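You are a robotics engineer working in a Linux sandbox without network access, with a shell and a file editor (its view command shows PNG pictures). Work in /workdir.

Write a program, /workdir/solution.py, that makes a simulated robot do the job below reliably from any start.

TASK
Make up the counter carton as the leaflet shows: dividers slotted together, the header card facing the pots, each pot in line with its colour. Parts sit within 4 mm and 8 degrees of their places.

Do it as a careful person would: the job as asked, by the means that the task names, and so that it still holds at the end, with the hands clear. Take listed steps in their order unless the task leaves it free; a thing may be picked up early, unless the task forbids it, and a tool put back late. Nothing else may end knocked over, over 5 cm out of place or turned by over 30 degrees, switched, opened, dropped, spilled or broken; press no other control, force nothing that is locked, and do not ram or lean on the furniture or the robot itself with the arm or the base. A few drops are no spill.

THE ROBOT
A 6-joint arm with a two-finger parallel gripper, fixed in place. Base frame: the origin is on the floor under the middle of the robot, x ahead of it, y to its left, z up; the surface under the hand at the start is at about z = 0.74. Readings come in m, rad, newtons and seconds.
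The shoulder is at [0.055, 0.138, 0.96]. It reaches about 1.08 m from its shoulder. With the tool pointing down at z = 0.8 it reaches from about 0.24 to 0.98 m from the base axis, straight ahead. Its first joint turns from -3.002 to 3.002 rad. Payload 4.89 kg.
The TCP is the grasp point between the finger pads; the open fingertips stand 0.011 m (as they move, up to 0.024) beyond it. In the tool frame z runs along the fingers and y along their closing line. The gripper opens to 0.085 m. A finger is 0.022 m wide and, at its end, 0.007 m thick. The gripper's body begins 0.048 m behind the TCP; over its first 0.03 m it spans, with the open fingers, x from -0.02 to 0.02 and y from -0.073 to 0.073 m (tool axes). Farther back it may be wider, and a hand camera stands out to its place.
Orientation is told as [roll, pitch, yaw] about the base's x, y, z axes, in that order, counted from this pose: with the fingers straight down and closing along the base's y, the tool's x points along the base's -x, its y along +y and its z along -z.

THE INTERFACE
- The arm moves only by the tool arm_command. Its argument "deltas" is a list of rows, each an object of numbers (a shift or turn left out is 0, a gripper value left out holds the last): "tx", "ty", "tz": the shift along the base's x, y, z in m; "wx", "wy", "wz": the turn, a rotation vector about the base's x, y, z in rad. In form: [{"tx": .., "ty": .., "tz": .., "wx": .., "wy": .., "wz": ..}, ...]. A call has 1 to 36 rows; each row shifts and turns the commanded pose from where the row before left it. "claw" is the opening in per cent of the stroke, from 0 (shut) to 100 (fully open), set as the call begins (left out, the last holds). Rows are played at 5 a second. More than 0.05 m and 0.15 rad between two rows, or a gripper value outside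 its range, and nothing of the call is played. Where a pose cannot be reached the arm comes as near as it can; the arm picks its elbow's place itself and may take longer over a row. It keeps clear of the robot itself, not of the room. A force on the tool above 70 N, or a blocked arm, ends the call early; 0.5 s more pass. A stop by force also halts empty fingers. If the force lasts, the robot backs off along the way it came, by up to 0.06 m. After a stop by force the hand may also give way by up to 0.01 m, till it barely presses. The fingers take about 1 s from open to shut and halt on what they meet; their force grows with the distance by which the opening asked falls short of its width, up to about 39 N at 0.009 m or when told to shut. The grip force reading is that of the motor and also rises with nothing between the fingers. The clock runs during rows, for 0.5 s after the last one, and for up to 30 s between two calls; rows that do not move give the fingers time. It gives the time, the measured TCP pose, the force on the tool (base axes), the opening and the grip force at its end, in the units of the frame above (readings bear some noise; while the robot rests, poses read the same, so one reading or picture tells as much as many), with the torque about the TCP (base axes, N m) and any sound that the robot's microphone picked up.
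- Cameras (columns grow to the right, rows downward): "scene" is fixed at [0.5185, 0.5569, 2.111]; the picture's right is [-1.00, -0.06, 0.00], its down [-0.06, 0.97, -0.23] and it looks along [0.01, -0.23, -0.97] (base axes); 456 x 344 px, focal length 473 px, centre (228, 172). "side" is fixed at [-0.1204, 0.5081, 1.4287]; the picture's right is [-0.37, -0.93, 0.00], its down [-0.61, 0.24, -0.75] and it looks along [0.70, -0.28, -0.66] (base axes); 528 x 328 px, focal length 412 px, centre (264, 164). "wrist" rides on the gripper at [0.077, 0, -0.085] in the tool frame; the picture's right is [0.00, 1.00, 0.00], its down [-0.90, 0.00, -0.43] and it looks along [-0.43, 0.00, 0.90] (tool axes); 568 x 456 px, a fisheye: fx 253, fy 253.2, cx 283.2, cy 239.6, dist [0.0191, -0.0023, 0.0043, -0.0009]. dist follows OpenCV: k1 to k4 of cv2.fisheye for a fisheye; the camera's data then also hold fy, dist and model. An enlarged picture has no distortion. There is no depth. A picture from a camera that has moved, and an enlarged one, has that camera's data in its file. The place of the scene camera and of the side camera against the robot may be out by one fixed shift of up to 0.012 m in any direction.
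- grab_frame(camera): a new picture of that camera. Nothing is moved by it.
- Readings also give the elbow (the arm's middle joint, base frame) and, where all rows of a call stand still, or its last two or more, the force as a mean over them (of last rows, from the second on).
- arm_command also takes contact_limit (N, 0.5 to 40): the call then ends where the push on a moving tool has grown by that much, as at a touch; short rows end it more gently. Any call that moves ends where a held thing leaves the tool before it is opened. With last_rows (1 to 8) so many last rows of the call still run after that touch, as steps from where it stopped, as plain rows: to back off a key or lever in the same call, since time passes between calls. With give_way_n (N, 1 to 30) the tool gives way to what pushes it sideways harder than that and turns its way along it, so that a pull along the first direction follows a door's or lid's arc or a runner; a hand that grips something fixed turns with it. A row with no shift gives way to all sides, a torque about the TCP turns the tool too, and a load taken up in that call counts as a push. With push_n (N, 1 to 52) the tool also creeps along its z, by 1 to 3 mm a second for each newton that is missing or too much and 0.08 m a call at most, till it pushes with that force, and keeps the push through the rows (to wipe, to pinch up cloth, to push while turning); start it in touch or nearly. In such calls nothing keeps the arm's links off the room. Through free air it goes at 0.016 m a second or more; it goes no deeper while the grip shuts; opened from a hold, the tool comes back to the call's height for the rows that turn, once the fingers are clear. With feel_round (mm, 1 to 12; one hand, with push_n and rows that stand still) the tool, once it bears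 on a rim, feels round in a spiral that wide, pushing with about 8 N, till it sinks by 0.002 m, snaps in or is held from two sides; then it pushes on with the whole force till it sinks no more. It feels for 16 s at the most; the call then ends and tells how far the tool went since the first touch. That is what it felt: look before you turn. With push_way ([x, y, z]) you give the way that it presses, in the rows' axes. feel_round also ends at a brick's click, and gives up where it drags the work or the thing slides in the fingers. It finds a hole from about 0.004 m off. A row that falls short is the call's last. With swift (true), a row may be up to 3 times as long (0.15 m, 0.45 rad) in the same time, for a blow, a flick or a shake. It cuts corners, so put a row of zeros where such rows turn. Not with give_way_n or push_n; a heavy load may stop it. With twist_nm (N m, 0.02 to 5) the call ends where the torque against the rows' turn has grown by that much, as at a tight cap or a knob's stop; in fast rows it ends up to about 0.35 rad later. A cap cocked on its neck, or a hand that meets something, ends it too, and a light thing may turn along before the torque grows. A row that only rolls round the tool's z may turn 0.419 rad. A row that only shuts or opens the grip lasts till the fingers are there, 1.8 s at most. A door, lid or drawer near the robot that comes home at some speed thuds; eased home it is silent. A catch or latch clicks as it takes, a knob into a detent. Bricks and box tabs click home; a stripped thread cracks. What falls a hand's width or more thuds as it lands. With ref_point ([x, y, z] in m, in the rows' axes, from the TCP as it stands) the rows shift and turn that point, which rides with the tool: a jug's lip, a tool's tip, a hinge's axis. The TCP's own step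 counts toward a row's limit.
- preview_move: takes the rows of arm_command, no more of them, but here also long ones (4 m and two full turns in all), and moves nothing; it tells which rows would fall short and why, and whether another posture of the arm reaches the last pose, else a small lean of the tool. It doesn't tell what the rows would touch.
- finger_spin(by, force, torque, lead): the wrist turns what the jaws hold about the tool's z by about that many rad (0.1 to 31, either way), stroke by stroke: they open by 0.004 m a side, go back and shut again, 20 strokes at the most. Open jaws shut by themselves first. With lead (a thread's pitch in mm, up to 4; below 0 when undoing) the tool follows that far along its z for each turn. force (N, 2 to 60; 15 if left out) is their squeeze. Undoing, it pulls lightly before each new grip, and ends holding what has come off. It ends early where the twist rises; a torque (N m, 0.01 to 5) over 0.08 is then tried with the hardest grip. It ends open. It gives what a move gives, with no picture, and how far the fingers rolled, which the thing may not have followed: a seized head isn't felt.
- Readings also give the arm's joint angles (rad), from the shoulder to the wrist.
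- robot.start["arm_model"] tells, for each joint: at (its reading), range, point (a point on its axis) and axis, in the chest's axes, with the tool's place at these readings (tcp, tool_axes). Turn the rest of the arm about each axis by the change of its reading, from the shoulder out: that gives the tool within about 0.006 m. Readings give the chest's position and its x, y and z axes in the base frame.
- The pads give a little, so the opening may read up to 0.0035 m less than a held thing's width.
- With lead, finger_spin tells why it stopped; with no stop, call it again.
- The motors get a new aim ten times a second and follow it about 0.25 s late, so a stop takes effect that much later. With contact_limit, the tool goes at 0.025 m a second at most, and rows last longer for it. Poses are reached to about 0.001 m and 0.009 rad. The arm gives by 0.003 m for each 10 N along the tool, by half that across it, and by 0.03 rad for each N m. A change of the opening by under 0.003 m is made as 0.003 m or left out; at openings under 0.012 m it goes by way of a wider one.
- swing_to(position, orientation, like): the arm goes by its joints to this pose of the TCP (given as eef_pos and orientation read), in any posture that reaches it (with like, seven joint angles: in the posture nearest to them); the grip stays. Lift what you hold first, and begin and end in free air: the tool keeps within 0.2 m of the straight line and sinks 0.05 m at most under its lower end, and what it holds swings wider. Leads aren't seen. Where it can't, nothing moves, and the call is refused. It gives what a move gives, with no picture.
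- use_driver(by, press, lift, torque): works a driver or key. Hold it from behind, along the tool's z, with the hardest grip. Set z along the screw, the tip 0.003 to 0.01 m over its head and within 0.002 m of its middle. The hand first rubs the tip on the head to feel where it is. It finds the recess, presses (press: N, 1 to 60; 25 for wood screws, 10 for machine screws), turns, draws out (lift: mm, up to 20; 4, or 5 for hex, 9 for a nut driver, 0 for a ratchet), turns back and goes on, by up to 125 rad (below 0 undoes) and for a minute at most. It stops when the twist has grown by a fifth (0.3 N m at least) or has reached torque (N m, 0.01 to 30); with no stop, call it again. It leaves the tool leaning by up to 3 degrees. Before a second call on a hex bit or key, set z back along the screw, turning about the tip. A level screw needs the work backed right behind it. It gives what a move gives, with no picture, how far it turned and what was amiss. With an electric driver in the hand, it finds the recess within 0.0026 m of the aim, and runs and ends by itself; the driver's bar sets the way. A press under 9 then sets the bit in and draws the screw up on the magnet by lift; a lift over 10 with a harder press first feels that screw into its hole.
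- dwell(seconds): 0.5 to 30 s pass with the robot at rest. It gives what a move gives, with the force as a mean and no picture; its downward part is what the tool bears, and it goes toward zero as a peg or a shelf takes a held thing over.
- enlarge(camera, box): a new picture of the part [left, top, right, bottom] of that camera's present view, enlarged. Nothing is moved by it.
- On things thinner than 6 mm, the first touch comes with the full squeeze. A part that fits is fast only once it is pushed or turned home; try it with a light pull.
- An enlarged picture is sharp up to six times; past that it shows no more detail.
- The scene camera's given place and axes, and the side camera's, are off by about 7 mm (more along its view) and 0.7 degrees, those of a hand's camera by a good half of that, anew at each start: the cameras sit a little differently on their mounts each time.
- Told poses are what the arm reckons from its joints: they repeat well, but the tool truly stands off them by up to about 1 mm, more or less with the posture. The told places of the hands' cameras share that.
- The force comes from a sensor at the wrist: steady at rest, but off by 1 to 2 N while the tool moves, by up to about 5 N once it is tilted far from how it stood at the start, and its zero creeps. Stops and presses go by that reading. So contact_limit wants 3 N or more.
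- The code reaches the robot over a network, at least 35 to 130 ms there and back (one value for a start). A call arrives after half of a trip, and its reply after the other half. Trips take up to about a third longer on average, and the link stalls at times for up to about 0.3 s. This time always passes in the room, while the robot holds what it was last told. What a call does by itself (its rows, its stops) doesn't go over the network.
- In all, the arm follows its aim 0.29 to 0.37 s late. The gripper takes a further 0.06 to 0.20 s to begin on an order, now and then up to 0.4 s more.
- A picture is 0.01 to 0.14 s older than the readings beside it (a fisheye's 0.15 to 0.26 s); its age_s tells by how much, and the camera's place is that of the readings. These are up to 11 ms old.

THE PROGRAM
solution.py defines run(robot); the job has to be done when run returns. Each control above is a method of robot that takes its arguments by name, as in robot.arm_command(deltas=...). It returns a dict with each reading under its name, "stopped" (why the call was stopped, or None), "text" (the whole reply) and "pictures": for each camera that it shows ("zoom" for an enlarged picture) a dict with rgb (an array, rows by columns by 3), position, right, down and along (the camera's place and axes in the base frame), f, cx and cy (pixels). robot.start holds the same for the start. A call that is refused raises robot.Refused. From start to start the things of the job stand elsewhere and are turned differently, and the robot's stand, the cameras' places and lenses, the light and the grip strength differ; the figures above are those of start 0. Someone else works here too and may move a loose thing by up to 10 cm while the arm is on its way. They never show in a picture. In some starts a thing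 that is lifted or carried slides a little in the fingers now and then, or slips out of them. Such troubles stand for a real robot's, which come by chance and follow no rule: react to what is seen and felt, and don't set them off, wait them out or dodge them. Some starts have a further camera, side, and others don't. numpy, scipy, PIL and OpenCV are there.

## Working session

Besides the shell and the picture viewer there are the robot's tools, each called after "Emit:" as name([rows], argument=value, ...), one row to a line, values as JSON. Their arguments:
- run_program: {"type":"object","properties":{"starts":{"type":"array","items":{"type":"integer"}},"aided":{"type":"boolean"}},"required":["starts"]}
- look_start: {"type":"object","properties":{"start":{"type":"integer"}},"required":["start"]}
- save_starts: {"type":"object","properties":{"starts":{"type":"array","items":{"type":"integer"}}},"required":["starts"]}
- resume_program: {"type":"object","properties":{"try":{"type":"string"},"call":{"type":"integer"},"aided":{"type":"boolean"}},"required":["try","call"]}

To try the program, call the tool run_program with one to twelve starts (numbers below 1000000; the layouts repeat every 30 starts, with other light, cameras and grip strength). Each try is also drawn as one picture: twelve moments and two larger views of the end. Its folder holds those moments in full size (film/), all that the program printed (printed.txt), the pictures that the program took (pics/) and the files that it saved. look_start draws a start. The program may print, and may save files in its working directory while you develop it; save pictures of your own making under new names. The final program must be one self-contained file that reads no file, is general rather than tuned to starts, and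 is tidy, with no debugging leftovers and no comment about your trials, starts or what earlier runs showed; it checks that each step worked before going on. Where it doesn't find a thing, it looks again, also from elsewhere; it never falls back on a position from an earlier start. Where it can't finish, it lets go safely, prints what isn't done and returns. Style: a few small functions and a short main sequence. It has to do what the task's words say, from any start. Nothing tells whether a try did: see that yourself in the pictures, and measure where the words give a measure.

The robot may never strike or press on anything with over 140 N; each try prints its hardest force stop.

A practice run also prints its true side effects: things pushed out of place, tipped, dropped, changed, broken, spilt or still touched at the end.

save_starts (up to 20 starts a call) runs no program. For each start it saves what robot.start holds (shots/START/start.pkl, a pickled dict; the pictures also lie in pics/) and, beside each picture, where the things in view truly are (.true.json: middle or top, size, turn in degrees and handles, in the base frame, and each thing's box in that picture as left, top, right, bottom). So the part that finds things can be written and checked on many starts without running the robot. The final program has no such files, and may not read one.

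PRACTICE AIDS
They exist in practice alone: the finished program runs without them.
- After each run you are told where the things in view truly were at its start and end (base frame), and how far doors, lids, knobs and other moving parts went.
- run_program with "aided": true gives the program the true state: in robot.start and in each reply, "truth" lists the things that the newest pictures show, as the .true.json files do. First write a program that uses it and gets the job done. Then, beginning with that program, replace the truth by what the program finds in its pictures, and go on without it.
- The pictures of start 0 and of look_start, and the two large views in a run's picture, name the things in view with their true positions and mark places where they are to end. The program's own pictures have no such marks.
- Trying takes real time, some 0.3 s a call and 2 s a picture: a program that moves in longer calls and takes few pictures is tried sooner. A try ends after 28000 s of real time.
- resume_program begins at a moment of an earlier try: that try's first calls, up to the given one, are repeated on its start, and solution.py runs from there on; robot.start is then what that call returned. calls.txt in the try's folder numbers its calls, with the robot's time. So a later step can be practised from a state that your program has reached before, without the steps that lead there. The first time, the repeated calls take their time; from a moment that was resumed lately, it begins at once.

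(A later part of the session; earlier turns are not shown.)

```bash
cd /workdir; grep -vE "^     #" runs/033_start67/log.txt | cut -c1-220 | head -70; echo ......; grep -vE "^     #" runs/033_start11/log.txt | cut -c1-260 | sed -n 1,110p
```

```text
 #1 pic0 wrist
 > calibrate () #1
   #2 pic1 scene
   #3 pic2 wrist
   #4 pic3 side
   #6 pic4 zoom
   #8 pic5 zoom
   #10 pic6 zoom
   #12 pic7 zoom
   #14 pic8 zoom
   #16 pic9 zoom
   #18 pic10 zoom
   #20 pic11 zoom
   #22 pic12 zoom
   #24 pic13 zoom
   #26 pic14 zoom
   #28 pic15 zoom
 < calibrate <[0.1 0.5 0.3] [ 0.  0. -0.]> 3.2s
 > find_leaflet (<[0.1 0.5 0.3] [ 0.  0. -0.]>) #28
   #30 pic16 zoom
   #32 pic17 zoom
   #34 pic18 zoom
   dbg (0.74)
 < find_leaflet <[-12.7 336.9 253.6] [-27.9   2.9 -11.8]> 3.9s
 > pack_card (long divider, 0, 23.50) #34
   > measure_carton (<[0.1 0.5 0.3] [ 0.  0. -0.]>, 0.00) #34
   < measure_carton <[0.1 0.6 0.3] [ 0.  0. -0.]> 0.1s
   > find_card (<[0.1 0.6 0.3] [ 0.  0. -0.]>, long divider) #36
     dbg (0.97, 0.97)
   < find_card <[-200.3  -24.7   37.9] [-0.1 -0.1 90. ]> 0.4s
     true [([-200.2, -24.7, 19.0], -135.0, 0), ([-299.9, -25.4, 19.0], -135.0, 0), ([0.7, 3.6, 25.0], -45.0, 0)]
   > grip_card (<[0.1 0.6 0.3] [ 0.  0. -0.]>, <[-200.3  -24.7   37.9] [-0.1 -0.1 90. ]>) #42
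   < grip_card <[ 0.2  0.  -4.4] [0. 0. 0.]> 0.0s
   > insert_card (long divider, <[ 0.2  0.  -4.4] [0. 0. 0.]>, <[ 0.1 24.1 42.3] [ 0.  0. -0.]>, 39.00) #47
   < insert_card True 0.0s
     true [([-0.0, 24.1, 23.0], 135.0, 0), ([-299.9, -25.4, 19.0], -135.0, 0), ([0.7, 3.6, 25.0], -45.0, 0)]
   #56 {'claw': 16.5} [-0.5 24.  46.3] F [0.3, 0.3, 0.5] gap 0.014 None 
   > card_seated (long divider, <[ 0.1 24.1 42.3] [ 0.  0. -0.]>) #57
     dbg (0.95, <[0.  0.2 0.2] [-0.   0.1 -0.1]>, 0.00)
   < card_seated True 0.1s
     true [([-0.0, 24.1, 23.0], 135.0, 0), ([-299.9, -25.4, 19.0], -135.0, 0), ([0.7, 3.6, 25.0], -45.0, 0)]
 < pack_card None 0.6s
   true [([-0.0, 24.1, 23.0], 135.0, 0), ([-299.9, -25.4, 19.0], -135.0, 0), ([0.7, 3.6, 25.0], -45.0, 0)]
 > slide_header () #62
   > find_card (<[0.1 0.6 0.3] [ 0.  0. -0.]>, header card) #62
     dbg (1.00, 1.00)
   < find_card <[-354.1  -24.2  125.6] [-0.5 -0.5 90. ]> 0.4s
     true [([-352.9, -24.7, 62.0], 45.0, 1)]
   > grip_card (<[0.1 0.6 0.3] [ 0.  0. -0.]>, <[-354.1  -24.2  125.6] [-0.5 -0.5 90. ]>) #68
   < grip_card <[-0.2  0.  -4.5] [0. 0. 0.]> 0.0s
   #74 {'contact_limit': 10} [-352.2   80.8  131.2] F [-0.4, -0.4, -0.3] gap 0.0027 None 
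   #75 {'contact_limit': 4} [-352.2   80.8  130.3] F [-0.2, -0.6, 0.6] gap 0.0027 stopped in row 3: the force on the tool changed by as much a 
   #76 {'claw': 16.5} [-352.2   80.8  130.2] F [-0.2, -0.5, 0.3] gap 0.014 None 
   > recover_card (header card, <[-352.8   80.6  125.3] [ 0.  0. 90.]>, <[-352.8   80.6  125.3] [ 0.  0. 90.]>) #77
     > find_card (<[0.1 0.6 0.3] [ 0.  0. -0.]>, header card, (-358.86, -346.86)) #77
       #79 pic28 zoom
       #81 pic29 zoom
       #83 pic30 zoom
       dbg (0.94, 1.00)
     < find_card <[-355.2   80.1  124.9] [-0.7 -0.7 90.2]> 0.2s
       true [([-353.6, 79.3, 62.0], 45.0, 1)]
   < recover_card <[-355.2   80.1  124.9] [-0.7 -0.7 90.2]> 0.2s
     true [([-353.6, 79.3, 62.0], 45.0, 1)]
 < slide_header True 0.6s
 > pack_card (long divider, 0, -23.50) #83
   > measure_carton (<[0.1 0.6 0.3] [ 0.  0. -0.]>, 0.00) #83
   < measure_carton <[0.4 0.5 0.3] [ 0.  0. -0.]> 0.1s
   > find_card (<[0.4 0.5 0.3] [ 0.  0. -0.]>, long divider) #85
     dbg (0.97, 1.00)
   < find_card <[-300.1  -24.6   37.7] [-0.1 -0.1 89.9]> 0.4s
......
 #1 pic0 wrist
 > calibrate () #1
   #2 pic1 scene
   #3 pic2 wrist
   #4 pic3 side
   #6 pic4 zoom
   #8 pic5 zoom
   #10 pic6 zoom
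   #12 pic7 zoom
   #14 pic8 zoom
   #16 pic9 zoom
   #18 pic10 zoom
   #20 pic11 zoom
   #22 pic12 zoom
   #24 pic13 zoom
   #26 pic14 zoom
   #28 pic15 zoom
 < calibrate <[ 0.7  0.  -0.4] [ 0.  0. -0.]> 3.1s
 > find_leaflet (<[ 0.7  0.  -0.4] [ 0.  0. -0.]>) #28
   #30 pic16 zoom
   #32 pic17 zoom
   #34 pic18 zoom
   dbg (0.82)
 < find_leaflet <[ 49.  346.2 252.8] [-28.    1.8  -7.4]> 3.6s
 > pack_card (long divider, 0, 23.50) #34
   > measure_carton (<[ 0.7  0.  -0.4] [ 0.  0. -0.]>, 0.00) #34
   < measure_carton <[ 1.1  0.1 -0.4] [0. 0. 0.]> 0.1s
   > find_card (<[ 1.1  0.1 -0.4] [0. 0. 0.]>, long divider) #36
     dbg (0.97, 0.61)
   < find_card <[-199.3  -24.7   37.1] [ 0.1  0.1 89.9]> 0.4s
     true [([-200.2, -25.1, 19.0], -135.0, 0), ([-299.9, -24.4, 19.0], -135.0, 0), ([-0.1, 3.9, 25.0], -45.0, 0)]
   > grip_card (<[ 1.1  0.1 -0.4] [0. 0. 0.]>, <[-199.3  -24.7   37.1] [ 0.1  0.1 89.9]>) #42
   < grip_card <[-0.   0.  -4.5] [0. 0. 0.]> 0.0s
   > insert_card (long divider, <[-0.   0.  -4.5] [0. 0. 0.]>, <[ 1.1 23.6 41.6] [0. 0. 0.]>, 39.00) #47
   < insert_card True 0.0s
     true [([-0.1, 23.7, 23.0], 135.0, 0), ([-299.9, -24.4, 19.0], -135.0, 0), ([-0.1, 3.9, 25.0], -45.0, 0)]
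   #54 {'claw': 16.5} [ 0.6 23.8 45.3] F [-0.5, 0.1, -0.2] gap 0.014 None 
   > card_seated (long divider, <[ 1.1 23.6 41.6] [0. 0. 0.]>) #55
     dbg (0.95, <[-0.   0.4 -0.4] [-0.  0.  0.]>, 0.00)
   < card_seated True 0.1s
     true [([-0.1, 23.7, 23.0], 135.0, 0), ([-299.9, -24.4, 19.0], -135.0, 0), ([-0.1, 3.9, 25.0], -45.0, 0)]
 < pack_card None 0.6s
   true [([-0.1, 23.7, 23.0], 135.0, 0), ([-299.9, -24.4, 19.0], -135.0, 0), ([-0.1, 3.9, 25.0], -45.0, 0)]
 > slide_header () #60
   > find_card (<[ 1.1  0.1 -0.4] [0. 0. 0.]>, header card) #60
     dbg (1.00, 1.00)
   < find_card <[-353.2  -24.6  124.1] [-0.6 -0.6 90. ]> 0.4s
     true [([-353.0, -25.1, 62.0], 45.0, 1)]
   > grip_card (<[ 1.1  0.1 -0.4] [0. 0. 0.]>, <[-353.2  -24.6  124.1] [-0.6 -0.6 90. ]>) #66
   < grip_card <[ 0.1  0.  -3.7] [0. 0. 0.]> 0.0s
   #73 {'contact_limit': 10} [-351.3   80.   130.9] F [-0.1, -0.1, -0.2] gap 0.0027 None 
   #74 {'contact_limit': 4} [-351.5   79.9  128.2] F [-0.2, 0.1, 1.0] gap 0.0027 stopped in row 4: the force on the tool changed by as much a 
   #75 {'claw': 16.5} [-351.5   79.9  128.2] F [-0.3, 0.3, 0.0] gap 0.014 None 
   > recover_card (header card, <[-351.5   80.   124.6] [ 0.  0. 90.]>, <[-351.5   80.   124.6] [ 0.  0. 90.]>) #76
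     > find_card (<[ 1.1  0.1 -0.4] [0. 0. 0.]>, header card, (-358.51, -346.51)) #76
       #78 pic28 zoom
       #80 pic29 zoom
       #82 pic30 zoom
       dbg (0.96, 1.00)
     < find_card <[-352.6   79.9  124.3] [-0.2 -0.2 90. ]> 0.2s
       true [([-353.0, 79.6, 63.0], 45.0, 1)]
   < recover_card <[-352.6   79.9  124.3] [-0.2 -0.2 90. ]> 0.2s
     true [([-353.0, 79.6, 63.0], 45.0, 1)]
 < slide_header True 0.6s
 > pack_card (long divider, 0, -23.50) #82
   > measure_carton (<[ 1.1  0.1 -0.4] [0. 0. 0.]>, 0.00) #82
   < measure_carton <[ 0.9  0.1 -0.4] [0. 0. 0.]> 0.1s
   > find_card (<[ 0.9  0.1 -0.4] [0. 0. 0.]>, long divider) #84
     dbg (0.97, 0.55)
   < find_card <[-299.3  -24.7   37.3] [-0.1 -0.1 90. ]> 0.4s
     true [([-0.1, 23.7, 23.0], 135.0, 0), ([-299.9, -24.4, 19.0], -135.0, 0), ([-0.1, 3.9, 25.0], -45.0, 0)]
   > grip_card (<[ 0.9  0.1 -0.4] [0. 0. 0.]>, <[-299.3  -24.7   37.3] [-0.1 -0.1 90. ]>) #90
   < grip_card <[ 0.2  0.  -3.7] [0. 0. 0.]> 0.0s
   > insert_card (long divider, <[ 0.2  0.  -3.7] [0. 0. 0.]>, <[  0.9 -23.4  41.6] [0. 0. 0.]>, 39.00) #95
   < insert_card True 0.0s
     true [([-0.8, 24.4, 23.0], 135.0, 0), ([-0.1, -22.9, 23.0], 135.0, 0), ([-0.1, 3.9, 25.0], -45.0, 0)]
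   #102 {'claw': 16.5} [  0.4 -23.5  44.7] F [-0.2, -0.2, 0.6] gap 0.014 None 
   > card_seated (long divider, <[  0.9 -23.4  41.6] [0. 0. 0.]>) #103
     dbg (0.96, <[ 0.  -0.5 -0.1] [ 0.  -0.   0.2]>, 0.00)
   < card_seated True 0.1s
     true [([-0.8, 24.4, 23.0], 135.0, 0), ([0.6, -23.7, 23.0], 135.0, 0), ([-0.1, 3.9, 25.0], -45.0, 0)]
 < pack_card None 0.7s
   true [([-0.8, 24.4, 23.0], 135.0, 0), ([0.6, -23.7, 23.0], 135.0, 0), ([-0.1, 3.9, 25.0], -45.0, 0)]
 > pack_card (short divider, 27.50, 0) #108
   > measure_carton (<[ 0.9  0.1 -0.4] [0. 0. 0.]>, 1.57) #108
   < measure_carton <[ 1.1  0.3 -0.4] [0.  0.  0.1]> 0.1s
   > find_card (<[ 1.1  0.3 -0.4] [0.  0.  0.1]>, short divider) #110
     dbg (0.89, 0.64)
   < find_card <[-149.2  -25.    37. ] [-0.1 -0.1 90.1]> 0.3s
     true [([-150.0, -24.4, 19.0], -135.0, 0), ([-249.7, -25.1, 19.0], -135.0, 0), ([-0.1, 3.9, 25.0], -45.0, 0)]
   > grip_card (<[ 1.1  0.3 -0.4] [0.  0.  0.1]>, <[-149.2  -25.    37. ] [-0.1 -0.1 90.1]>) #116
   < grip_card <[-0.1  0.  -4.1] [0. 0. 0.]> 0.0s
   > insert_card (short divider, <[-0.1  0.  -4.1] [0. 0. 0.]>, <[28.6  0.4 41.6] [ 0.   0.  90.1]>, 39.00) #121
   < insert_card True 0.0s
     true [([28.2, 1.1, 23.0], -135.0, 0), ([-249.7, -25.1, 19.0], -135.0, 0), ([-0.1, 3.9, 25.0], -45.0, 0)]
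   #126 {'claw': 16.5} [29.   0.7 45. ] F [0.1, -0.5, -0.5] gap 0.014 None 
   > card_seated (short divider, <[28.6  0.4 41.6] [ 0.   0.  90.1]>) #127
     dbg (1.00, <[-0.   0.  -0.3] [0.  0.  0.4]>, 0.00)
   < card_seated True 0.1s
     true [([28.2, 1.1, 23.0], -134.0, 0), ([-249.7, -25.1, 19.0], -135.0, 0), ([-0.1, 3.9, 25.0], -45.0, 0)]
 < pack_card None 0.5s
   true [([28.2, 1.1, 23.0], -134.0, 0), ([-249.7, -25.1, 19.0], -135.0, 0), ([-0.1, 3.9, 25.0], -45.0, 0)]
 > pack_card (short divider, -27.50, 0) #132
   > measure_carton (<[ 1.1  0.3 -0.4] [0.  0.  0.1]>, 1.57) #132
   < measure_carton <[ 1.1  0.3 -0.4] [0.  0.  0.1]> 0.0s
   > find_card (<[ 1.1  0.3 -0.4] [0.  0.  0.1]>, short divider) #134
     dbg (0.67, 0.52)
   < find_card <[-249.3  -24.9   37.3] [-0.1 -0.1 90. ]> 0.3s
     true [([28.2, 1.1, 23.0], -134.0, 0), ([-249.7, -25.1, 19.0], -135.0, 0), ([-0.1, 3.9, 25.0], -45.0, 0)]
   > grip_card (<[ 1.1  0.3 -0.4] [0.  0.  0.1]>, <[-249.3  -24.9   37.3] [-0.1 -0.1 90. ]>) #140
```

```bash
cd /workdir/dev; sed -n 420,900p ../solution.py
```

```text
    best, found = 0.75, None
    for yaw in np.arange(0, 360, 3) * DEG:
        local = apply(pose(turn=-yaw * Z), around)[..., :2]
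        off_board, off_carton = box_distance(local, *BOARD), box_distance(local, *CARTON)
        board, beside, carton, rim = (mask / mask.sum() for mask in (
            (off_board < 0) & (off_carton > 0), abs(off_board - 20) < 20, off_carton < 0, abs(off_carton - 20) < 20))
        match = cv2.matchTemplate(layers, np.dstack([board - beside, carton - rim]).astype(np.float32), cv2.TM_CCORR)
        if match.max() > best:
            row, column = np.unravel_index(match.argmax(), match.shape)
            best, found = match.max(), pose([*ground[row + half, column + half, :2], TABLE_Z + BOARD_THICK], yaw * Z)
    return found


def carton_outline(eye):
    """The outer top edges of those walls whose outer faces are hidden from the eye."""
    (left, front), (right, back) = CARTON
    outline = np.concatenate([edge((left + 4, front, WALL_TOP), (right - 4, front, WALL_TOP), -Y, 40),
                              edge((left + 4, back, BACK_TOP), (right - 4, back, BACK_TOP), Y, 40),
                              edge((left, front + 4, WALL_TOP), (left, back - 8, WALL_TOP), -X, 40),
                              edge((right, front + 4, WALL_TOP), (right, back - 8, WALL_TOP), X, 40)])
    return outline[np.sum((eye - outline[:, 0]) * outline[:, 2], 1) < -3]


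def fit_carton(views, carton, slack, reaches, mount_slack=0):
    images = [-view.rgb[..., 0] / np.percentile(view.rgb[..., 0], 85) for view in views]
    return fit_outline(views, images, carton, carton_outline, slack, reaches, mount_slack)


def calibrate(arm):
    """Finds the carton, and learns from views all round it how the hand's camera sits on its mount."""
    for place in (place_of(arm.hand), (500, 300, 1150), (600, -100, 1150), (300, 500, 1150)):
        arm.travel(pose(place))
        carton = spot_carton([arm.picture(camera) for camera in arm.robot.start["pictures"]])
        if carton is None:
            continue
        view = arm.look(carton @ pose(300 * Z), place_of(carton), 190)
        carton, _, share = fit_carton([view], carton, (40, 40, 10, 0, 0, 0.1), (35, 20, 10, 5, 2))
        if share < 0.4:
            continue
        eyes = [pose((45 * x, 40 * y, 250), yaw * DEG * Z) for x, y, yaw in
                ((1, 1, -80), (-1, -1, -80), (-1, 1, 0), (1, -1, 0), (1, 1, 90), (-1, -1, 90), (0, 0, 180))]
        eyes += [pose(WALL_TOP * Z, 90 * DEG * Z) @ pose(turn=25 * DEG * lean) @ pose(250 * Z)
                 for lean in (X, Y, -X, -Y)]
        views = [arm.look(carton @ eye, apply(carton, WALL_TOP * Z), 130) for eye in eyes]
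        carton, mount, share = fit_carton(views, carton, (20, 20, 5, 0, 0, 0.1), (15, 8, 3, 1, 1),
                                          mount_slack=(5, 5, 5, 0.02, 0.02, 0.02))
        if share > 0.6:
            around = apply(carton @ spins(3), [135 * X])[:, 0]
            wood = np.median(sample(view.rgb, view.project(around, view.told @ mount)), 0)
            arm.mount, arm.gain = mount, WOOD / wood
            return carton
    raise Trouble("the carton was not found")


def measure_carton(arm, carton, yaw=0.0, height=250):
    """The carton's pose afresh, seen with the hand turned by yaw from it."""
    for reach in (6, 40):
        view = arm.look(carton @ pose(height * Z, yaw * Z), apply(carton, WALL_TOP * Z), 120 + reach)
        found, _, share = fit_carton([view], carton, (20, 20, 0, 0, 0, 0.1), (reach, reach / 2, 3, 1, 1))
        if share > 0.6:
            return found
    raise Trouble("the carton is no longer in its place")


# ---------------------------------------------------------------- finding pots

LYING = pose(LID_RADIUS * Z, 90 * DEG * Y)
END_FOR_END = pose((BAND[1] + LID[0]) * Z, np.pi * X)   # swaps band and lid, which look much alike
POT_SEEN = 0.55                                 # the least score of a true pot


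def tint(view, colour, carton):
    """Three layers: this pot colour, wood, and how far each pixel counts (fingers and other pots don't)."""
    red, green, blue = np.moveaxis(np.log(view.rgb + 8), -1, 0)
    over_carton = view.cover(apply(carton, list(product(*zip(*CARTON), (0, BACK_TOP)))))
    too_dull = over_carton * ramp(view.rgb[..., 2] - view.rgb[..., 0], 68, 50)
    tints = {"red": ramp(red - green, 0.36, 0.56) * ramp(green - blue, 0.45, 0.33),
             "yellow": ramp(green - blue - 1.5 * (red - green), 0.22, 0.38),
             "blue": ramp(blue - red, 0.12, 0.34) * (1 - too_dull)}
    image = tints.pop(colour)
    fingers = ramp(view.rgb.max(-1), 115, 90) * (np.indices(red.shape)[0] > view.centre[1] + 0.1 * view.focal[1])
    wood = ramp(red - blue, 0.24, 0.36) * (1 - image)
    return np.dstack([image, wood, np.clip(1 + image - fingers - 0.7 * sum(tints.values()), 0, 1)])


def pot_samples(frames, eye):
    """For pots at these poses: coloured points, white points and points just beside, with their weights."""
    middle, up = place_of(frames)[:, None], axis_of(frames)[:, None]
    facing = np.sum(unit(eye - middle) * up, -1)
    across = unit(np.cross(up, eye - middle))
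    toward = np.cross(across, up)

    def points(radius, heights, angles):
        height, angle = np.array(list(product(heights, angles)), float).T[..., None]
        out = np.cos(angle * DEG) * toward + np.sin(angle * DEG) * across
        return middle + height * up + radius * out, out

    def side(*heights):
        places, out = points(BODY_RADIUS, heights, (-55, -25, 0, 25, 55))
        return places, np.maximum(np.sum(out * unit(eye - places), -1) - 0.3, 0)

    def fixed(weight, *where):
        places = points(*where)[0]
        return places, np.broadcast_to(np.maximum(weight, 0), places.shape[:2])

    circle = range(0, 360, 20)
    coloured = side(-14, -9, -4, 20, 26), fixed(facing, 16, [POT_HALF], circle)
    white = side(-24, 4, 8, 12), fixed(-facing, 12, [-POT_HALF], circle)
    beside = (fixed(1.0, 23, (-9, 8, 23), (-90, 90)), fixed(facing > 0, 23, [POT_HALF + 2], range(120, 241, 30)),
              fixed(facing <= 0, 21, [POT_HALF + 4], range(-60, 61, 30)),
              fixed(facing > 0, 28, [-POT_HALF], range(-60, 61, 30)))
    return [[np.concatenate(part, 1) for part in zip(*group)] for group in (coloured, white, beside)]


def pot_scores(views, tints, frames, carton):
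    """How well pots at these poses explain the colour in the views: near 1 for a true pot."""
    sums, weights = np.zeros((2, 3, len(frames)))
    for view, layers in zip(views, tints):
        for k, (places, weight) in enumerate(pot_samples(frames, place_of(view.camera))):
            pixels, local = view.project(places), apply(inverse(carton), places)
            in_sight = view.shows(pixels) & ((local[..., 2] > WALL_TOP) | (box_distance(local[..., :2], *CARTON) > 8))
            weight = weight * in_sight * sample(layers[..., 2], pixels)
            value = sample(layers[..., 0], pixels)
            if k == 1:      # white is told from wood only on a lying pot: a standing one mirrors the board
                value += 0.5 * (1 - abs(frames[:, 2, 2:3])) * sample(layers[..., 1], pixels)
            sums[k] += np.sum(weight * value, 1)
            weights[k] += weight.sum(1)
    return (1, -0.8, -0.7) @ (sums / (weights + 1.5))


def pot_outline(eye):
    """The visible borders of a pot's coloured parts, in its own frame."""
    bearing, parts = np.arctan2(eye[1], eye[0]), []
    for radius, (low, high) in ((BODY_RADIUS, BAND), (LID_RADIUS, LID)):
        limb = np.arccos(min(radius / norm(eye[:2]), 1))
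        near, far = np.linspace(-0.85, 0.85, 14) * limb, np.linspace(limb, 2 * np.pi - limb, 24)
        top_seen = high == POT_HALF and eye[2] > high
        arcs = [(high, far, 1, 0)] if top_seen else []
        slant = (norm(eye[:2]) - radius) / norm(eye - high * Z)
        if slant > 0.35:
            arcs += [(low, near, 0, -1)] + [(high, near, 0, 1)] * (not top_seen)
            for angle in (bearing - limb, bearing + limb):
                out = np.cos(angle) * X + np.sin(angle) * Y
                parts.append(edge(radius * out + (low + 2) * Z, radius * out + (high - 2) * Z, out, 4))
        elif high == POT_HALF and (slant < 0.12 or not top_seen):
            arcs.append((low, near if top_seen else far, 1, 0))
        for height, angles, radial, axial in arcs:
            out = np.outer(np.cos(bearing + angles), X) + np.outer(np.sin(bearing + angles), Y)
            parts.append(np.stack([radius * out + height * Z, np.cross(Z, out), radial * out + axial * Z], 1))
    return np.concatenate(parts)


def resting_slack(frame):
    """How a pot at this pose may shift and turn while it stays on the level on which it rests."""
    return (5, 5, 0, 0, 0, 0) if abs(frame[2, 2]) > 0.7 else (0, 5, 5, 0.2, 0, 0)


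def fit_pot(views, tints, carton, pot, slack=None):
    images = [layers[..., 0] for layers in tints]
    frame, _, share = fit_outline(views, images, pot.pose, pot_outline, slack or resting_slack(pot.pose), (7, 4, 2, 2))
    return Pot(pot.colour, frame, pot_scores(views, tints, frame[None], carton)[0] - 0.2 * (1 - share))


def resting_poses(carton, spots):
    """The poses in which a pot could rest at these spots (x and y in the carton's frame)."""
    off_board, off_carton = box_distance(spots, *BOARD), box_distance(spots, *CARTON)
    floors = ((-BOARD_THICK, off_board > 14), (0, (off_board < 5) & (off_carton > 14)),
              (FLOOR, off_carton < -17), (WALL_TOP, off_carton < 5), (FLOOR + 2 * POT_HALF, off_carton < -5))
    feet = np.concatenate([np.insert(spots[where], 2, height, 1) for height, where in floors])
    attitudes = np.concatenate([pose(POT_HALF * Z, [0 * X, np.pi * X]), spins(20) @ LYING])
    leans = np.concatenate([spins(30) @ pose(turn=lean * DEG * Y) for lean in (52, 132)])
    half_in_a_cell = pose(np.insert(spots[off_carton < -10], 2, WALL_TOP + 11, 1))[:, None] @ leans
    level = pose(feet)[:, None] @ attitudes
    return carton @ np.concatenate([level.reshape(-1, 4, 4), half_in_a_cell.reshape(-1, 4, 4)])


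def find_pots(views, carton, colour, spots):
    """The pots of one colour about these spots, the clearest first; each claims the pixels that it covers."""
    tints = [tint(view, colour, carton) for view in views]

    def hinted(places, spread):
        hints, looks = 0, 0.2
        for view, layers in zip(views, tints):
            pixels = view.project(places)
            weight = view.shows(pixels) * sample(layers[..., 2], pixels)
            hints += weight * sample(cv2.dilate(layers[..., 0], np.ones((spread, spread))), pixels)
            looks += weight
        return hints > 0.55 * looks

    frames = resting_poses(carton, spots[hinted(apply(carton, np.insert(spots, 2, 40, 1)), 25)])
    frames, pots = frames[hinted(apply(frames, [26 * Z])[:, 0], 7)], []
    scores = pot_scores(views, tints, frames, carton)
    while np.any(scores > 0.35):
        frames, scores = frames[scores > 0.35], scores[scores > 0.35]
        frame = frames[np.argmax(scores + 0.05 * frames[:, 2, 2])]
        guesses = [frame, frame @ END_FOR_END] if abs(frame[2, 2]) < 0.5 else [frame]
        fits = [fit_pot(views, tints, carton, Pot(colour, guess, 0)) for guess in guesses]
        pot = max(fits, key=lambda fit: fit.score)
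        askew = fit_pot(views, tints, carton, pot, (6, 6, 6, 0.2, 0.2, 0))
        if askew.score > pot.score + 0.15 and angle_between(axis_of(askew.pose), axis_of(pot.pose)) > 10 * DEG:
            pot = askew
        keep = norm(place_of(frames - frame), axis=1) > 15
        frames, scores = frames[keep], scores[keep]
        if pot.score > POT_SEEN:
            pots.append(pot)
            rims = apply(pot.pose @ spins(30), [(21, 0, -31), (21, 0, 31)]).reshape(-1, 3)
            tints = [layers * (1 - view.cover(rims)[..., None] * (1, 0, 0.7)) for view, layers in zip(views, tints)]
            scores = pot_scores(views, tints, frames, carton)
    return pots


# ---------------------------------------------------------------- planning

class Site:
    """What is known of the work place: where carton, leaflet, pots and cards are, and grips that failed."""

    GROUND = [((-2000, -2000, -100), (2000, 2000, -BOARD_THICK)), ((*BOARD[0], -100), (*BOARD[1], 0))]
    BOXES = [((-84, -72, 0), (-81, 79, WALL_TOP)), ((81, -72, 0), (84, 79, WALL_TOP)),      # the carton's walls,
             ((-84, -72, 0), (84, -69, WALL_TOP)), ((-84, 69, 0), (84, 79, WALL_TOP)),
             ((-84, 76, 0), (84, 79, BACK_TOP)), ((*CARTON[0], 0), (*CARTON[1], FLOOR)),    # its back and floor,
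             ((-95, -35, 0), (-84, 35, 14)), ((84, -35, 0), (95, 35, 14)),                  # its stops
             ((-50, -83, 0), (50, -72, 14)), ((-50, 79, 0), (50, 90, 14)),
             ((560, -400, -100), (900, 400, 100))]                                          # other people's things
    BOXES += [((x - 7, y - 6, 0), (x + 7, y + 6, 20 if x == RACK_SLOTS[-1] else 12))
              for x, y in product(RACK_SLOTS, RACK_ROWS)]

    def __init__(self, carton, leaflet):
        self.carton, self.leaflet, self.pots, self.failed = carton, leaflet, [], []
        self.cards = [(carton @ pose((x, np.mean(RACK_ROWS), card.height), 90 * DEG * Z), card)
                      for x, card in zip(RACK_SLOTS, [LONG] * 4 + [HEADER])]    # the most that the rack may hold

    def forget_card(self, frame):
        del self.cards[np.argmin([norm(place_of(other - frame)) for other, _ in self.cards])]

    def height(self, points):
        return np.min([box_distance(apply(inverse(self.carton), points), *box) for box in self.GROUND], 0)

    def off_leaflet(self, points):
        half = LEAFLET.length / 2 + 5
        return box_distance(apply(inverse(self.leaflet), points), (-half, -2, -LEAFLET.height), (half, 170, 5))

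    def distance(self, points):
        """From the nearest thing that stands on the table."""
        local, nearest = apply(inverse(self.carton), points), self.off_leaflet(points)
        for box in self.BOXES:
            nearest = np.minimum(nearest, box_distance(local, *box))
        for frame, card in self.cards:
            size = np.array([card.length, CARD_THICK, card.height]) / 2
            nearest = np.minimum(nearest, box_distance(apply(inverse(frame), points) + size * Z, -size, size))
        for pot in self.pots:
            x, y, z = np.moveaxis(apply(inverse(pot.pose), points), -1, 0)
            size = np.array([LID_RADIUS, POT_HALF])
            nearest = np.minimum(nearest, box_distance(np.stack([np.hypot(x, y), z], -1), -size, size))
        return nearest


def hand_spheres(opening):
    """The open hand and the space between its fingertips, as spheres: middles and radii."""
    half, tip = opening / 2, -(FINGERTIP if opening > 30 else SHUT_TIP)
    side = [(x, half + y, tip + 0.5, 0.5) for x in (-10.5, 10.5) for y in (0.5, 6.5)]
    side += [(x, half + radius, tip + z, radius) for x in (-6, 6) for z, radius in ((10, 5.5), (26, 6))]
    side += [(0, half + 4, tip + 4, 4), (0, half + 12, tip + 47, 15), (0, 44 + half / 4, 55, 20), (0, 50, 76, 22)]
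    side += [(x, half * y, tip + 3, 2) for x in (-7.5, 7.5) for y in (0.25, 0.75)]
    body = [(0, 0, z, radius) for z, radius in ((66, 20), (110, 44), (170, 44), (WRIST, 64), (WRIST + 45, 64))]
    camera = [(-84, 0, 98, 30)]
    spheres = np.concatenate([side, np.multiply(side, (1, -1, 1, 1)), body, camera])
    return spheres[:, :3], spheres[:, 3]


def hand_costs(arm, site, hands, opening):
    """How awkward it is to come to these poses along the fingers; infinite where it can't be done."""
    costs = np.full(len(hands), np.inf)
    able = hands[:, 2, 2] > np.cos(58 * DEG)
    able &= arm.can_travel(hands) & arm.can_travel(hands @ pose(HOVER * Z))
    if able.any():
        hands, (middles, radii) = hands[able], hand_spheres(opening)
        angles, forearms = arm.posture(hands)
        points = np.concatenate([apply(hands, middles), apply(forearms, [0 * Y, ARM_OFFSET * Y])], 1)
        radii = np.append(radii, (58, 58))
        room, height = (np.array([site.distance(points), site.height(points)]) - radii) / (1 + radii / 20)
        awkward = (np.sum(np.exp(-room / 3), 1) + np.sum(np.exp(-height / 3), 1) / 3 + 0.1 * abs(angles[:, 3])
                   + 4 * angle_between(axis_of(hands), Z) ** 2 + 5 * abs(hands[:, 2, 1])
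                   + ramp(norm(place_of(forearms) - arm.shoulder, axis=1), ARM_SPAN - 25, ARM_SPAN))
        for failed in site.failed:
            awkward += 4 * ramp(norm(apply(hands - failed, middles), axis=-1).mean(1), 25, 0)
        on_the_way = site.distance(points + 40 * axis_of(hands)[:, None]) - radii
        costs[able] = np.where(np.min([room, height, on_the_way], (0, 2)) > 0.5, awkward, np.inf)
    return costs


def grasps(stations, depths, rolls, leans):
    """Hand poses in a pot's frame: along its axis, deep in the fingers, round its axis and leaning from its lid."""
    station, depth, roll, lean = np.array(list(product(stations, depths, rolls, leans)), float).T[..., None]
    return pose(station * Z, roll * DEG * Z) @ pose(turn=lean * DEG * Y) @ pose(depth * Z)


def plan_grasp(arm, site, pot, opening):
    """The hand's pose in the pot's frame: as near as it can come to a grip on the lid from above."""
    options = grasps((23, 0, -18), (11, 16), range(0, 360, 5), range(-145, 146, 5))
    lean, station = angle_between(axis_of(options), Z), apply(options, [-11 * Z])[:, 0, 2]
    costs = hand_costs(arm, site, pot.pose @ options, opening) + 6 * lean + abs(station - 23) / 20
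    if np.isinf(costs.min()):
        raise Setback(f"the hand can't get at a {pot.colour} pot")
    return options[costs.argmin()]


def plan_rest(arm, site, grasp, cell):
    """Where the held pot goes: into the cell if the grip suits, else onto the board, fit for a better grip."""
    if cell is not None and axis_of(grasp)[2] > np.cos(8 * DEG) and site.distance(place_of(cell)) > LID_RADIUS - 2:
        costs = hand_costs(arm, site, cell @ spins(3) @ grasp, NARROW)
        if np.isfinite(costs.min()):
            return cell @ spins(3)[costs.argmin()]
    spots = np.mgrid[-300:360:25, -170:90:25, :1].reshape(3, -1).T
    feet = site.carton @ pose(spots)
    room = site.distance(place_of(feet) + 10 * Z)
    risk = norm(place_of(feet - arm.hand), axis=1) / 120 + 1.5 * ramp(spots[:, 1], -90, -170)    # far, or by the edge
    roll = pose(turn=np.arctan2(grasp[0, 1], grasp[1, 1]) * Z)
    for attitude, needs, leans in ((pose(POT_HALF * Z), 30, [0]), (LYING @ roll, 42, (-45, 45)),
                                   (LYING @ roll @ spins(180)[1], 42, (-45, 45))):
        free = room > needs
        rests = (feet[free, None] @ spins(20) @ attitude).reshape(-1, 4, 4)
        costs = hand_costs(arm, site, rests @ grasp, WIDE) + np.repeat(100 / room[free] + risk[free], 18)
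        costs += np.min([hand_costs(arm, site, rests @ inverse(roll) @ again, WIDE)
                         for again in grasps([23], [13], [0], leans)], 0)
        if np.isfinite(costs.min()):
            return rests[costs.argmin()]
    raise Trouble("there is no room to put a pot down")


# ---------------------------------------------------------------- cards

def face_outline(card, eye):
    """Top edge and both ends of the face that looks at the eye."""
    x, y, low = card.length / 2, np.copysign(CARD_THICK / 2, eye[1]), 10 - card.height
    return np.concatenate([edge((4 - x, y, 0), (x - 4, y, 0), Z, 20),
                           edge((-x, y, -5), (-x, y, low), -X, 20), edge((x, y, -5), (x, y, low), X, 20)])


def top_outline(card, _):
    """Both sides of the top edge."""
    x, y = card.length / 2 - 4, CARD_THICK / 2
    return np.concatenate([edge((-x, side * y, 0), (x, side * y, 0), side * Y, 40) for side in (-1, 1)])


def darkness(view):
    return -np.log(view.rgb[..., 0] + 60)


def print_shows(view, frames):
    """For headers at these poses: near 1 where the red label is on the left and the yellow one on the right."""
    patch = np.array([(x, 0, z) for x in (34, 52, 70) for z in (-41, -57)])
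    left, right = (np.log(sample(view.rgb, view.project(apply(frames, patch * (side, 1, 1)))) + 8) for side in (-1, 1))
    return ramp(left @ (1, -1, 0), 0.2, 0.35).mean(-1) * ramp(right @ (-1, 2, -1), 0.1, 0.25).mean(-1)


def slots_show(view, frame, card):
    """For a divider at this pose: near 1 if its slots are seen where they should be, near -1 if it is upside down."""
    marks = np.concatenate([np.linspace(*card.mark, 3) * (side, 1, 1) for side in (-1, 1)])
    points = np.stack([marks, -card.height * Z - marks]) - CARD_THICK / 2 * Y
    rgb = np.log(sample(view.rgb, view.project(apply(frame, [points + x * X for x in (0, -5, 5)]))) + 8)
    return ramp(norm(rgb[1:] - rgb[0], axis=-1).min(0), 0.06, 0.3).mean(1) @ (1, -1)


def spot_card(view, carton, card, span):
    """The rough pose of the nearest such card that stands in that stretch of the rack, or None."""
    x, y = np.mgrid[span[0]:span[1]:1.5, -130:130:2.5].reshape(2, -1)
    frames = carton @ pose(np.stack([x, y, 0 * x + card.height], 1), 90 * DEG * Z)
    outline, image = face_outline(card, -Y)[::2], darkness(view)
    inside, outside = (sample(image, view.project(apply(frames, outline[:, 0] + by * outline[:, 2]))) for by in (-3, 3))
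    scores = ramp(inside - outside, 0.02, 0.2).reshape(len(frames), 3, -1).mean(2).min(1)
    good = scores > max(0.4, 0.7 * scores.max())
    return frames[np.argmax(scores * (x > x[good].max() - 15))] if good.any() else None


def find_card(arm, carton, card, span=(-420, -100)):
    """The pose of a card that stands the right way up in that stretch of the rack, or None."""
    for eye in ((-40, -25, 330), (-150, 30, 380), (-100, -80, 280)):
        view = arm.look(carton @ pose(eye, 90 * DEG * Z), apply(carton, (-250, 0, 60)), 200)
        frame = spot_card(view, carton, card, span)
        if frame is None:
            continue
        views = [arm.look(frame @ pose((0, side, 215)), apply(frame, -20 * Z), 130)
                 for side in (-35 - card.height, 35 + card.height)]
        frame, _, share = fit_outline(views, [darkness(view) for view in views], frame,
                                      partial(face_outline, card), (5, 5, 2, 0.02, 0, 0.05), (4, 2, 1, 1))
        for view, face in zip(views, frame @ spins(180)):
            signs = print_shows(view, face) if card is HEADER else slots_show(view, face, card)
            if share > 0.5 and signs > 0.25:
                return face
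    return None


def grip_card(arm, carton, frame):
    """Grips a card in the rack by its top edge and gives its pose in the hand."""
    facing = spins(180)[int(axis_of(frame, 0) @ axis_of(carton, 1) < 0)]
    level = pose(place_of(frame), turn_of(frame @ facing) * Z)
    arm.jaws(17)
    arm.travel(level @ pose(36 * Z))
    if arm.feel(level @ pose(CARD_GRIP * Z), 6):
        raise Setback("the fingers met something beside a card")
    along, _, down = place_of(inverse(arm.hand) @ frame)
    pinch(arm)
    return pose((along, 0, down)) @ facing


def pinch(arm):
    arm.jaws(0)
    if not arm.holds(CARD_THICK):
        raise Setback("the fingers missed a card")


def line_up(arm, goal, held, card):
    """Comes at goal from other sides until the card's lower corners are where they should be."""
    corners = apply(held, [(side * card.length / 2, 0, -card.height) for side in (-1, 1)])
    for allowed in np.arange(0.4, 1.0, 0.04):
        arm.go(goal)
        if np.abs(apply(inverse(goal) @ arm.hand, corners) - corners)[:, :2].max() < allowed:
            return
        arm.go(goal @ pose(RANDOM.uniform(-2, 2, 3) + 2 * Z, RANDOM.uniform(-0.02, 0.02, 3)))
    arm.go(goal)


def insert_card(arm, card, held, seat, depth):
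    """Carries the held card low to a slot of that depth, feels it in and presses it home; tells whether it went in."""
    above = seat @ pose(CARRY * Z) @ inverse(held)
    if arm.aim[2, 3] < above[2, 3] - 5:
        arm.go(at_height(arm.aim, above[2, 3]), 10)
    arm.go(above, 25)
    for along, across in ((0, 0), (1.3, 0), (-1.3, 0), (0, 1), (0, -1), (2.6, 0), (-2.6, 0)):
        home = seat @ pose((along, across, 0)) @ inverse(held)
        line_up(arm, home @ pose((depth + 18) * Z), held, card)
        arm.feel(home @ pose(-3 * Z), 5, 3)
        if not arm.holds(CARD_THICK):
            raise Setback(f"the {card.name} slipped")
        if arm.hand[2, 3] - home[2, 3] < 0.7 * depth:
            return True
        arm.go(home @ pose((depth + 18) * Z))
    return False


def card_seated(arm, card, seat):
    """Tells whether the card is seen to stand at its seat, the header with its print to the front."""
    sides = (-170, -70) if card is HEADER else (-50, 50)
    views = [arm.look(seat @ pose((0, side, 215)), apply(seat, -20 * Z), 130) for side in sides]
    outline, sign = (face_outline, 1) if card is HEADER else (top_outline, -1)
    found, _, share = fit_outline(views, [sign * darkness(view) for view in views], seat,
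                                  partial(outline, card), (1, 5, 10, 0.02, 0.1, 0.05), (5, 2, 1, 1))
    off = apply(found - seat, np.outer((-0.5, 0.5), card.length * X))
    if card is HEADER and print_shows(views[0], seat) < 0.25:
        return False
    return share > 0.45 and norm(off, axis=1).max() < 6 and off[:, 2].max() < 3.5


def rack_slot(carton, frame, card):
    """Where a card that leans in the rack would stand if it were straight."""
    x, y, _ = apply(inverse(carton) @ frame, -card.height * Z)
    return carton @ pose((x, y, card.height), 90 * DEG * Z)


# ---------------------------------------------------------------- finding the leaflet and fallen cards

def straight_edges(view, known=np.zeros((0, 2, 3))):
    """The picture's straight edges, longest first, and a map of their directions as doubled-angle phasors.

    The known lines in space are left out of the map.
    """
    layers = np.clip(16 * np.sqrt(view.rgb), 0, 255).astype(np.uint8)
    found = [cv2.createLineSegmentDetector(0, 0.8, 0.6, 0.8).detect(layers[..., k].copy())[0] for k in (0, 2)]
    segments = np.concatenate([np.zeros((0, 1, 4))] + [part for part in found if part is not None]).reshape(-1, 2, 2)
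    runs = (segments[:, 1] - segments[:, 0]) @ (1, 1j)
    order = np.argsort(abs(runs))[np.sum(abs(runs) < 10):]
    strokes = list(zip(segments[order], (runs / abs(runs))[order] ** 2)) + [(line, 0j) for line in view.project(known)]
    phasors = np.zeros(view.rgb.shape[:2] + (2,), np.float32)
    for ends, phasor in strokes:
        cv2.line(phasors, *(16 * ends).astype(int).tolist(), (phasor.real, phasor.imag), 5 if phasor else 11, shift=4)
    return segments[order[::-1]], cv2.GaussianBlur(phasors, (0, 0), 1.5)


def edge_support(view, phasors, points, tangents):
    """For points of straight edges in space: near 1 where the picture has an edge that runs the same way."""
    pixels = view.project(points)
```

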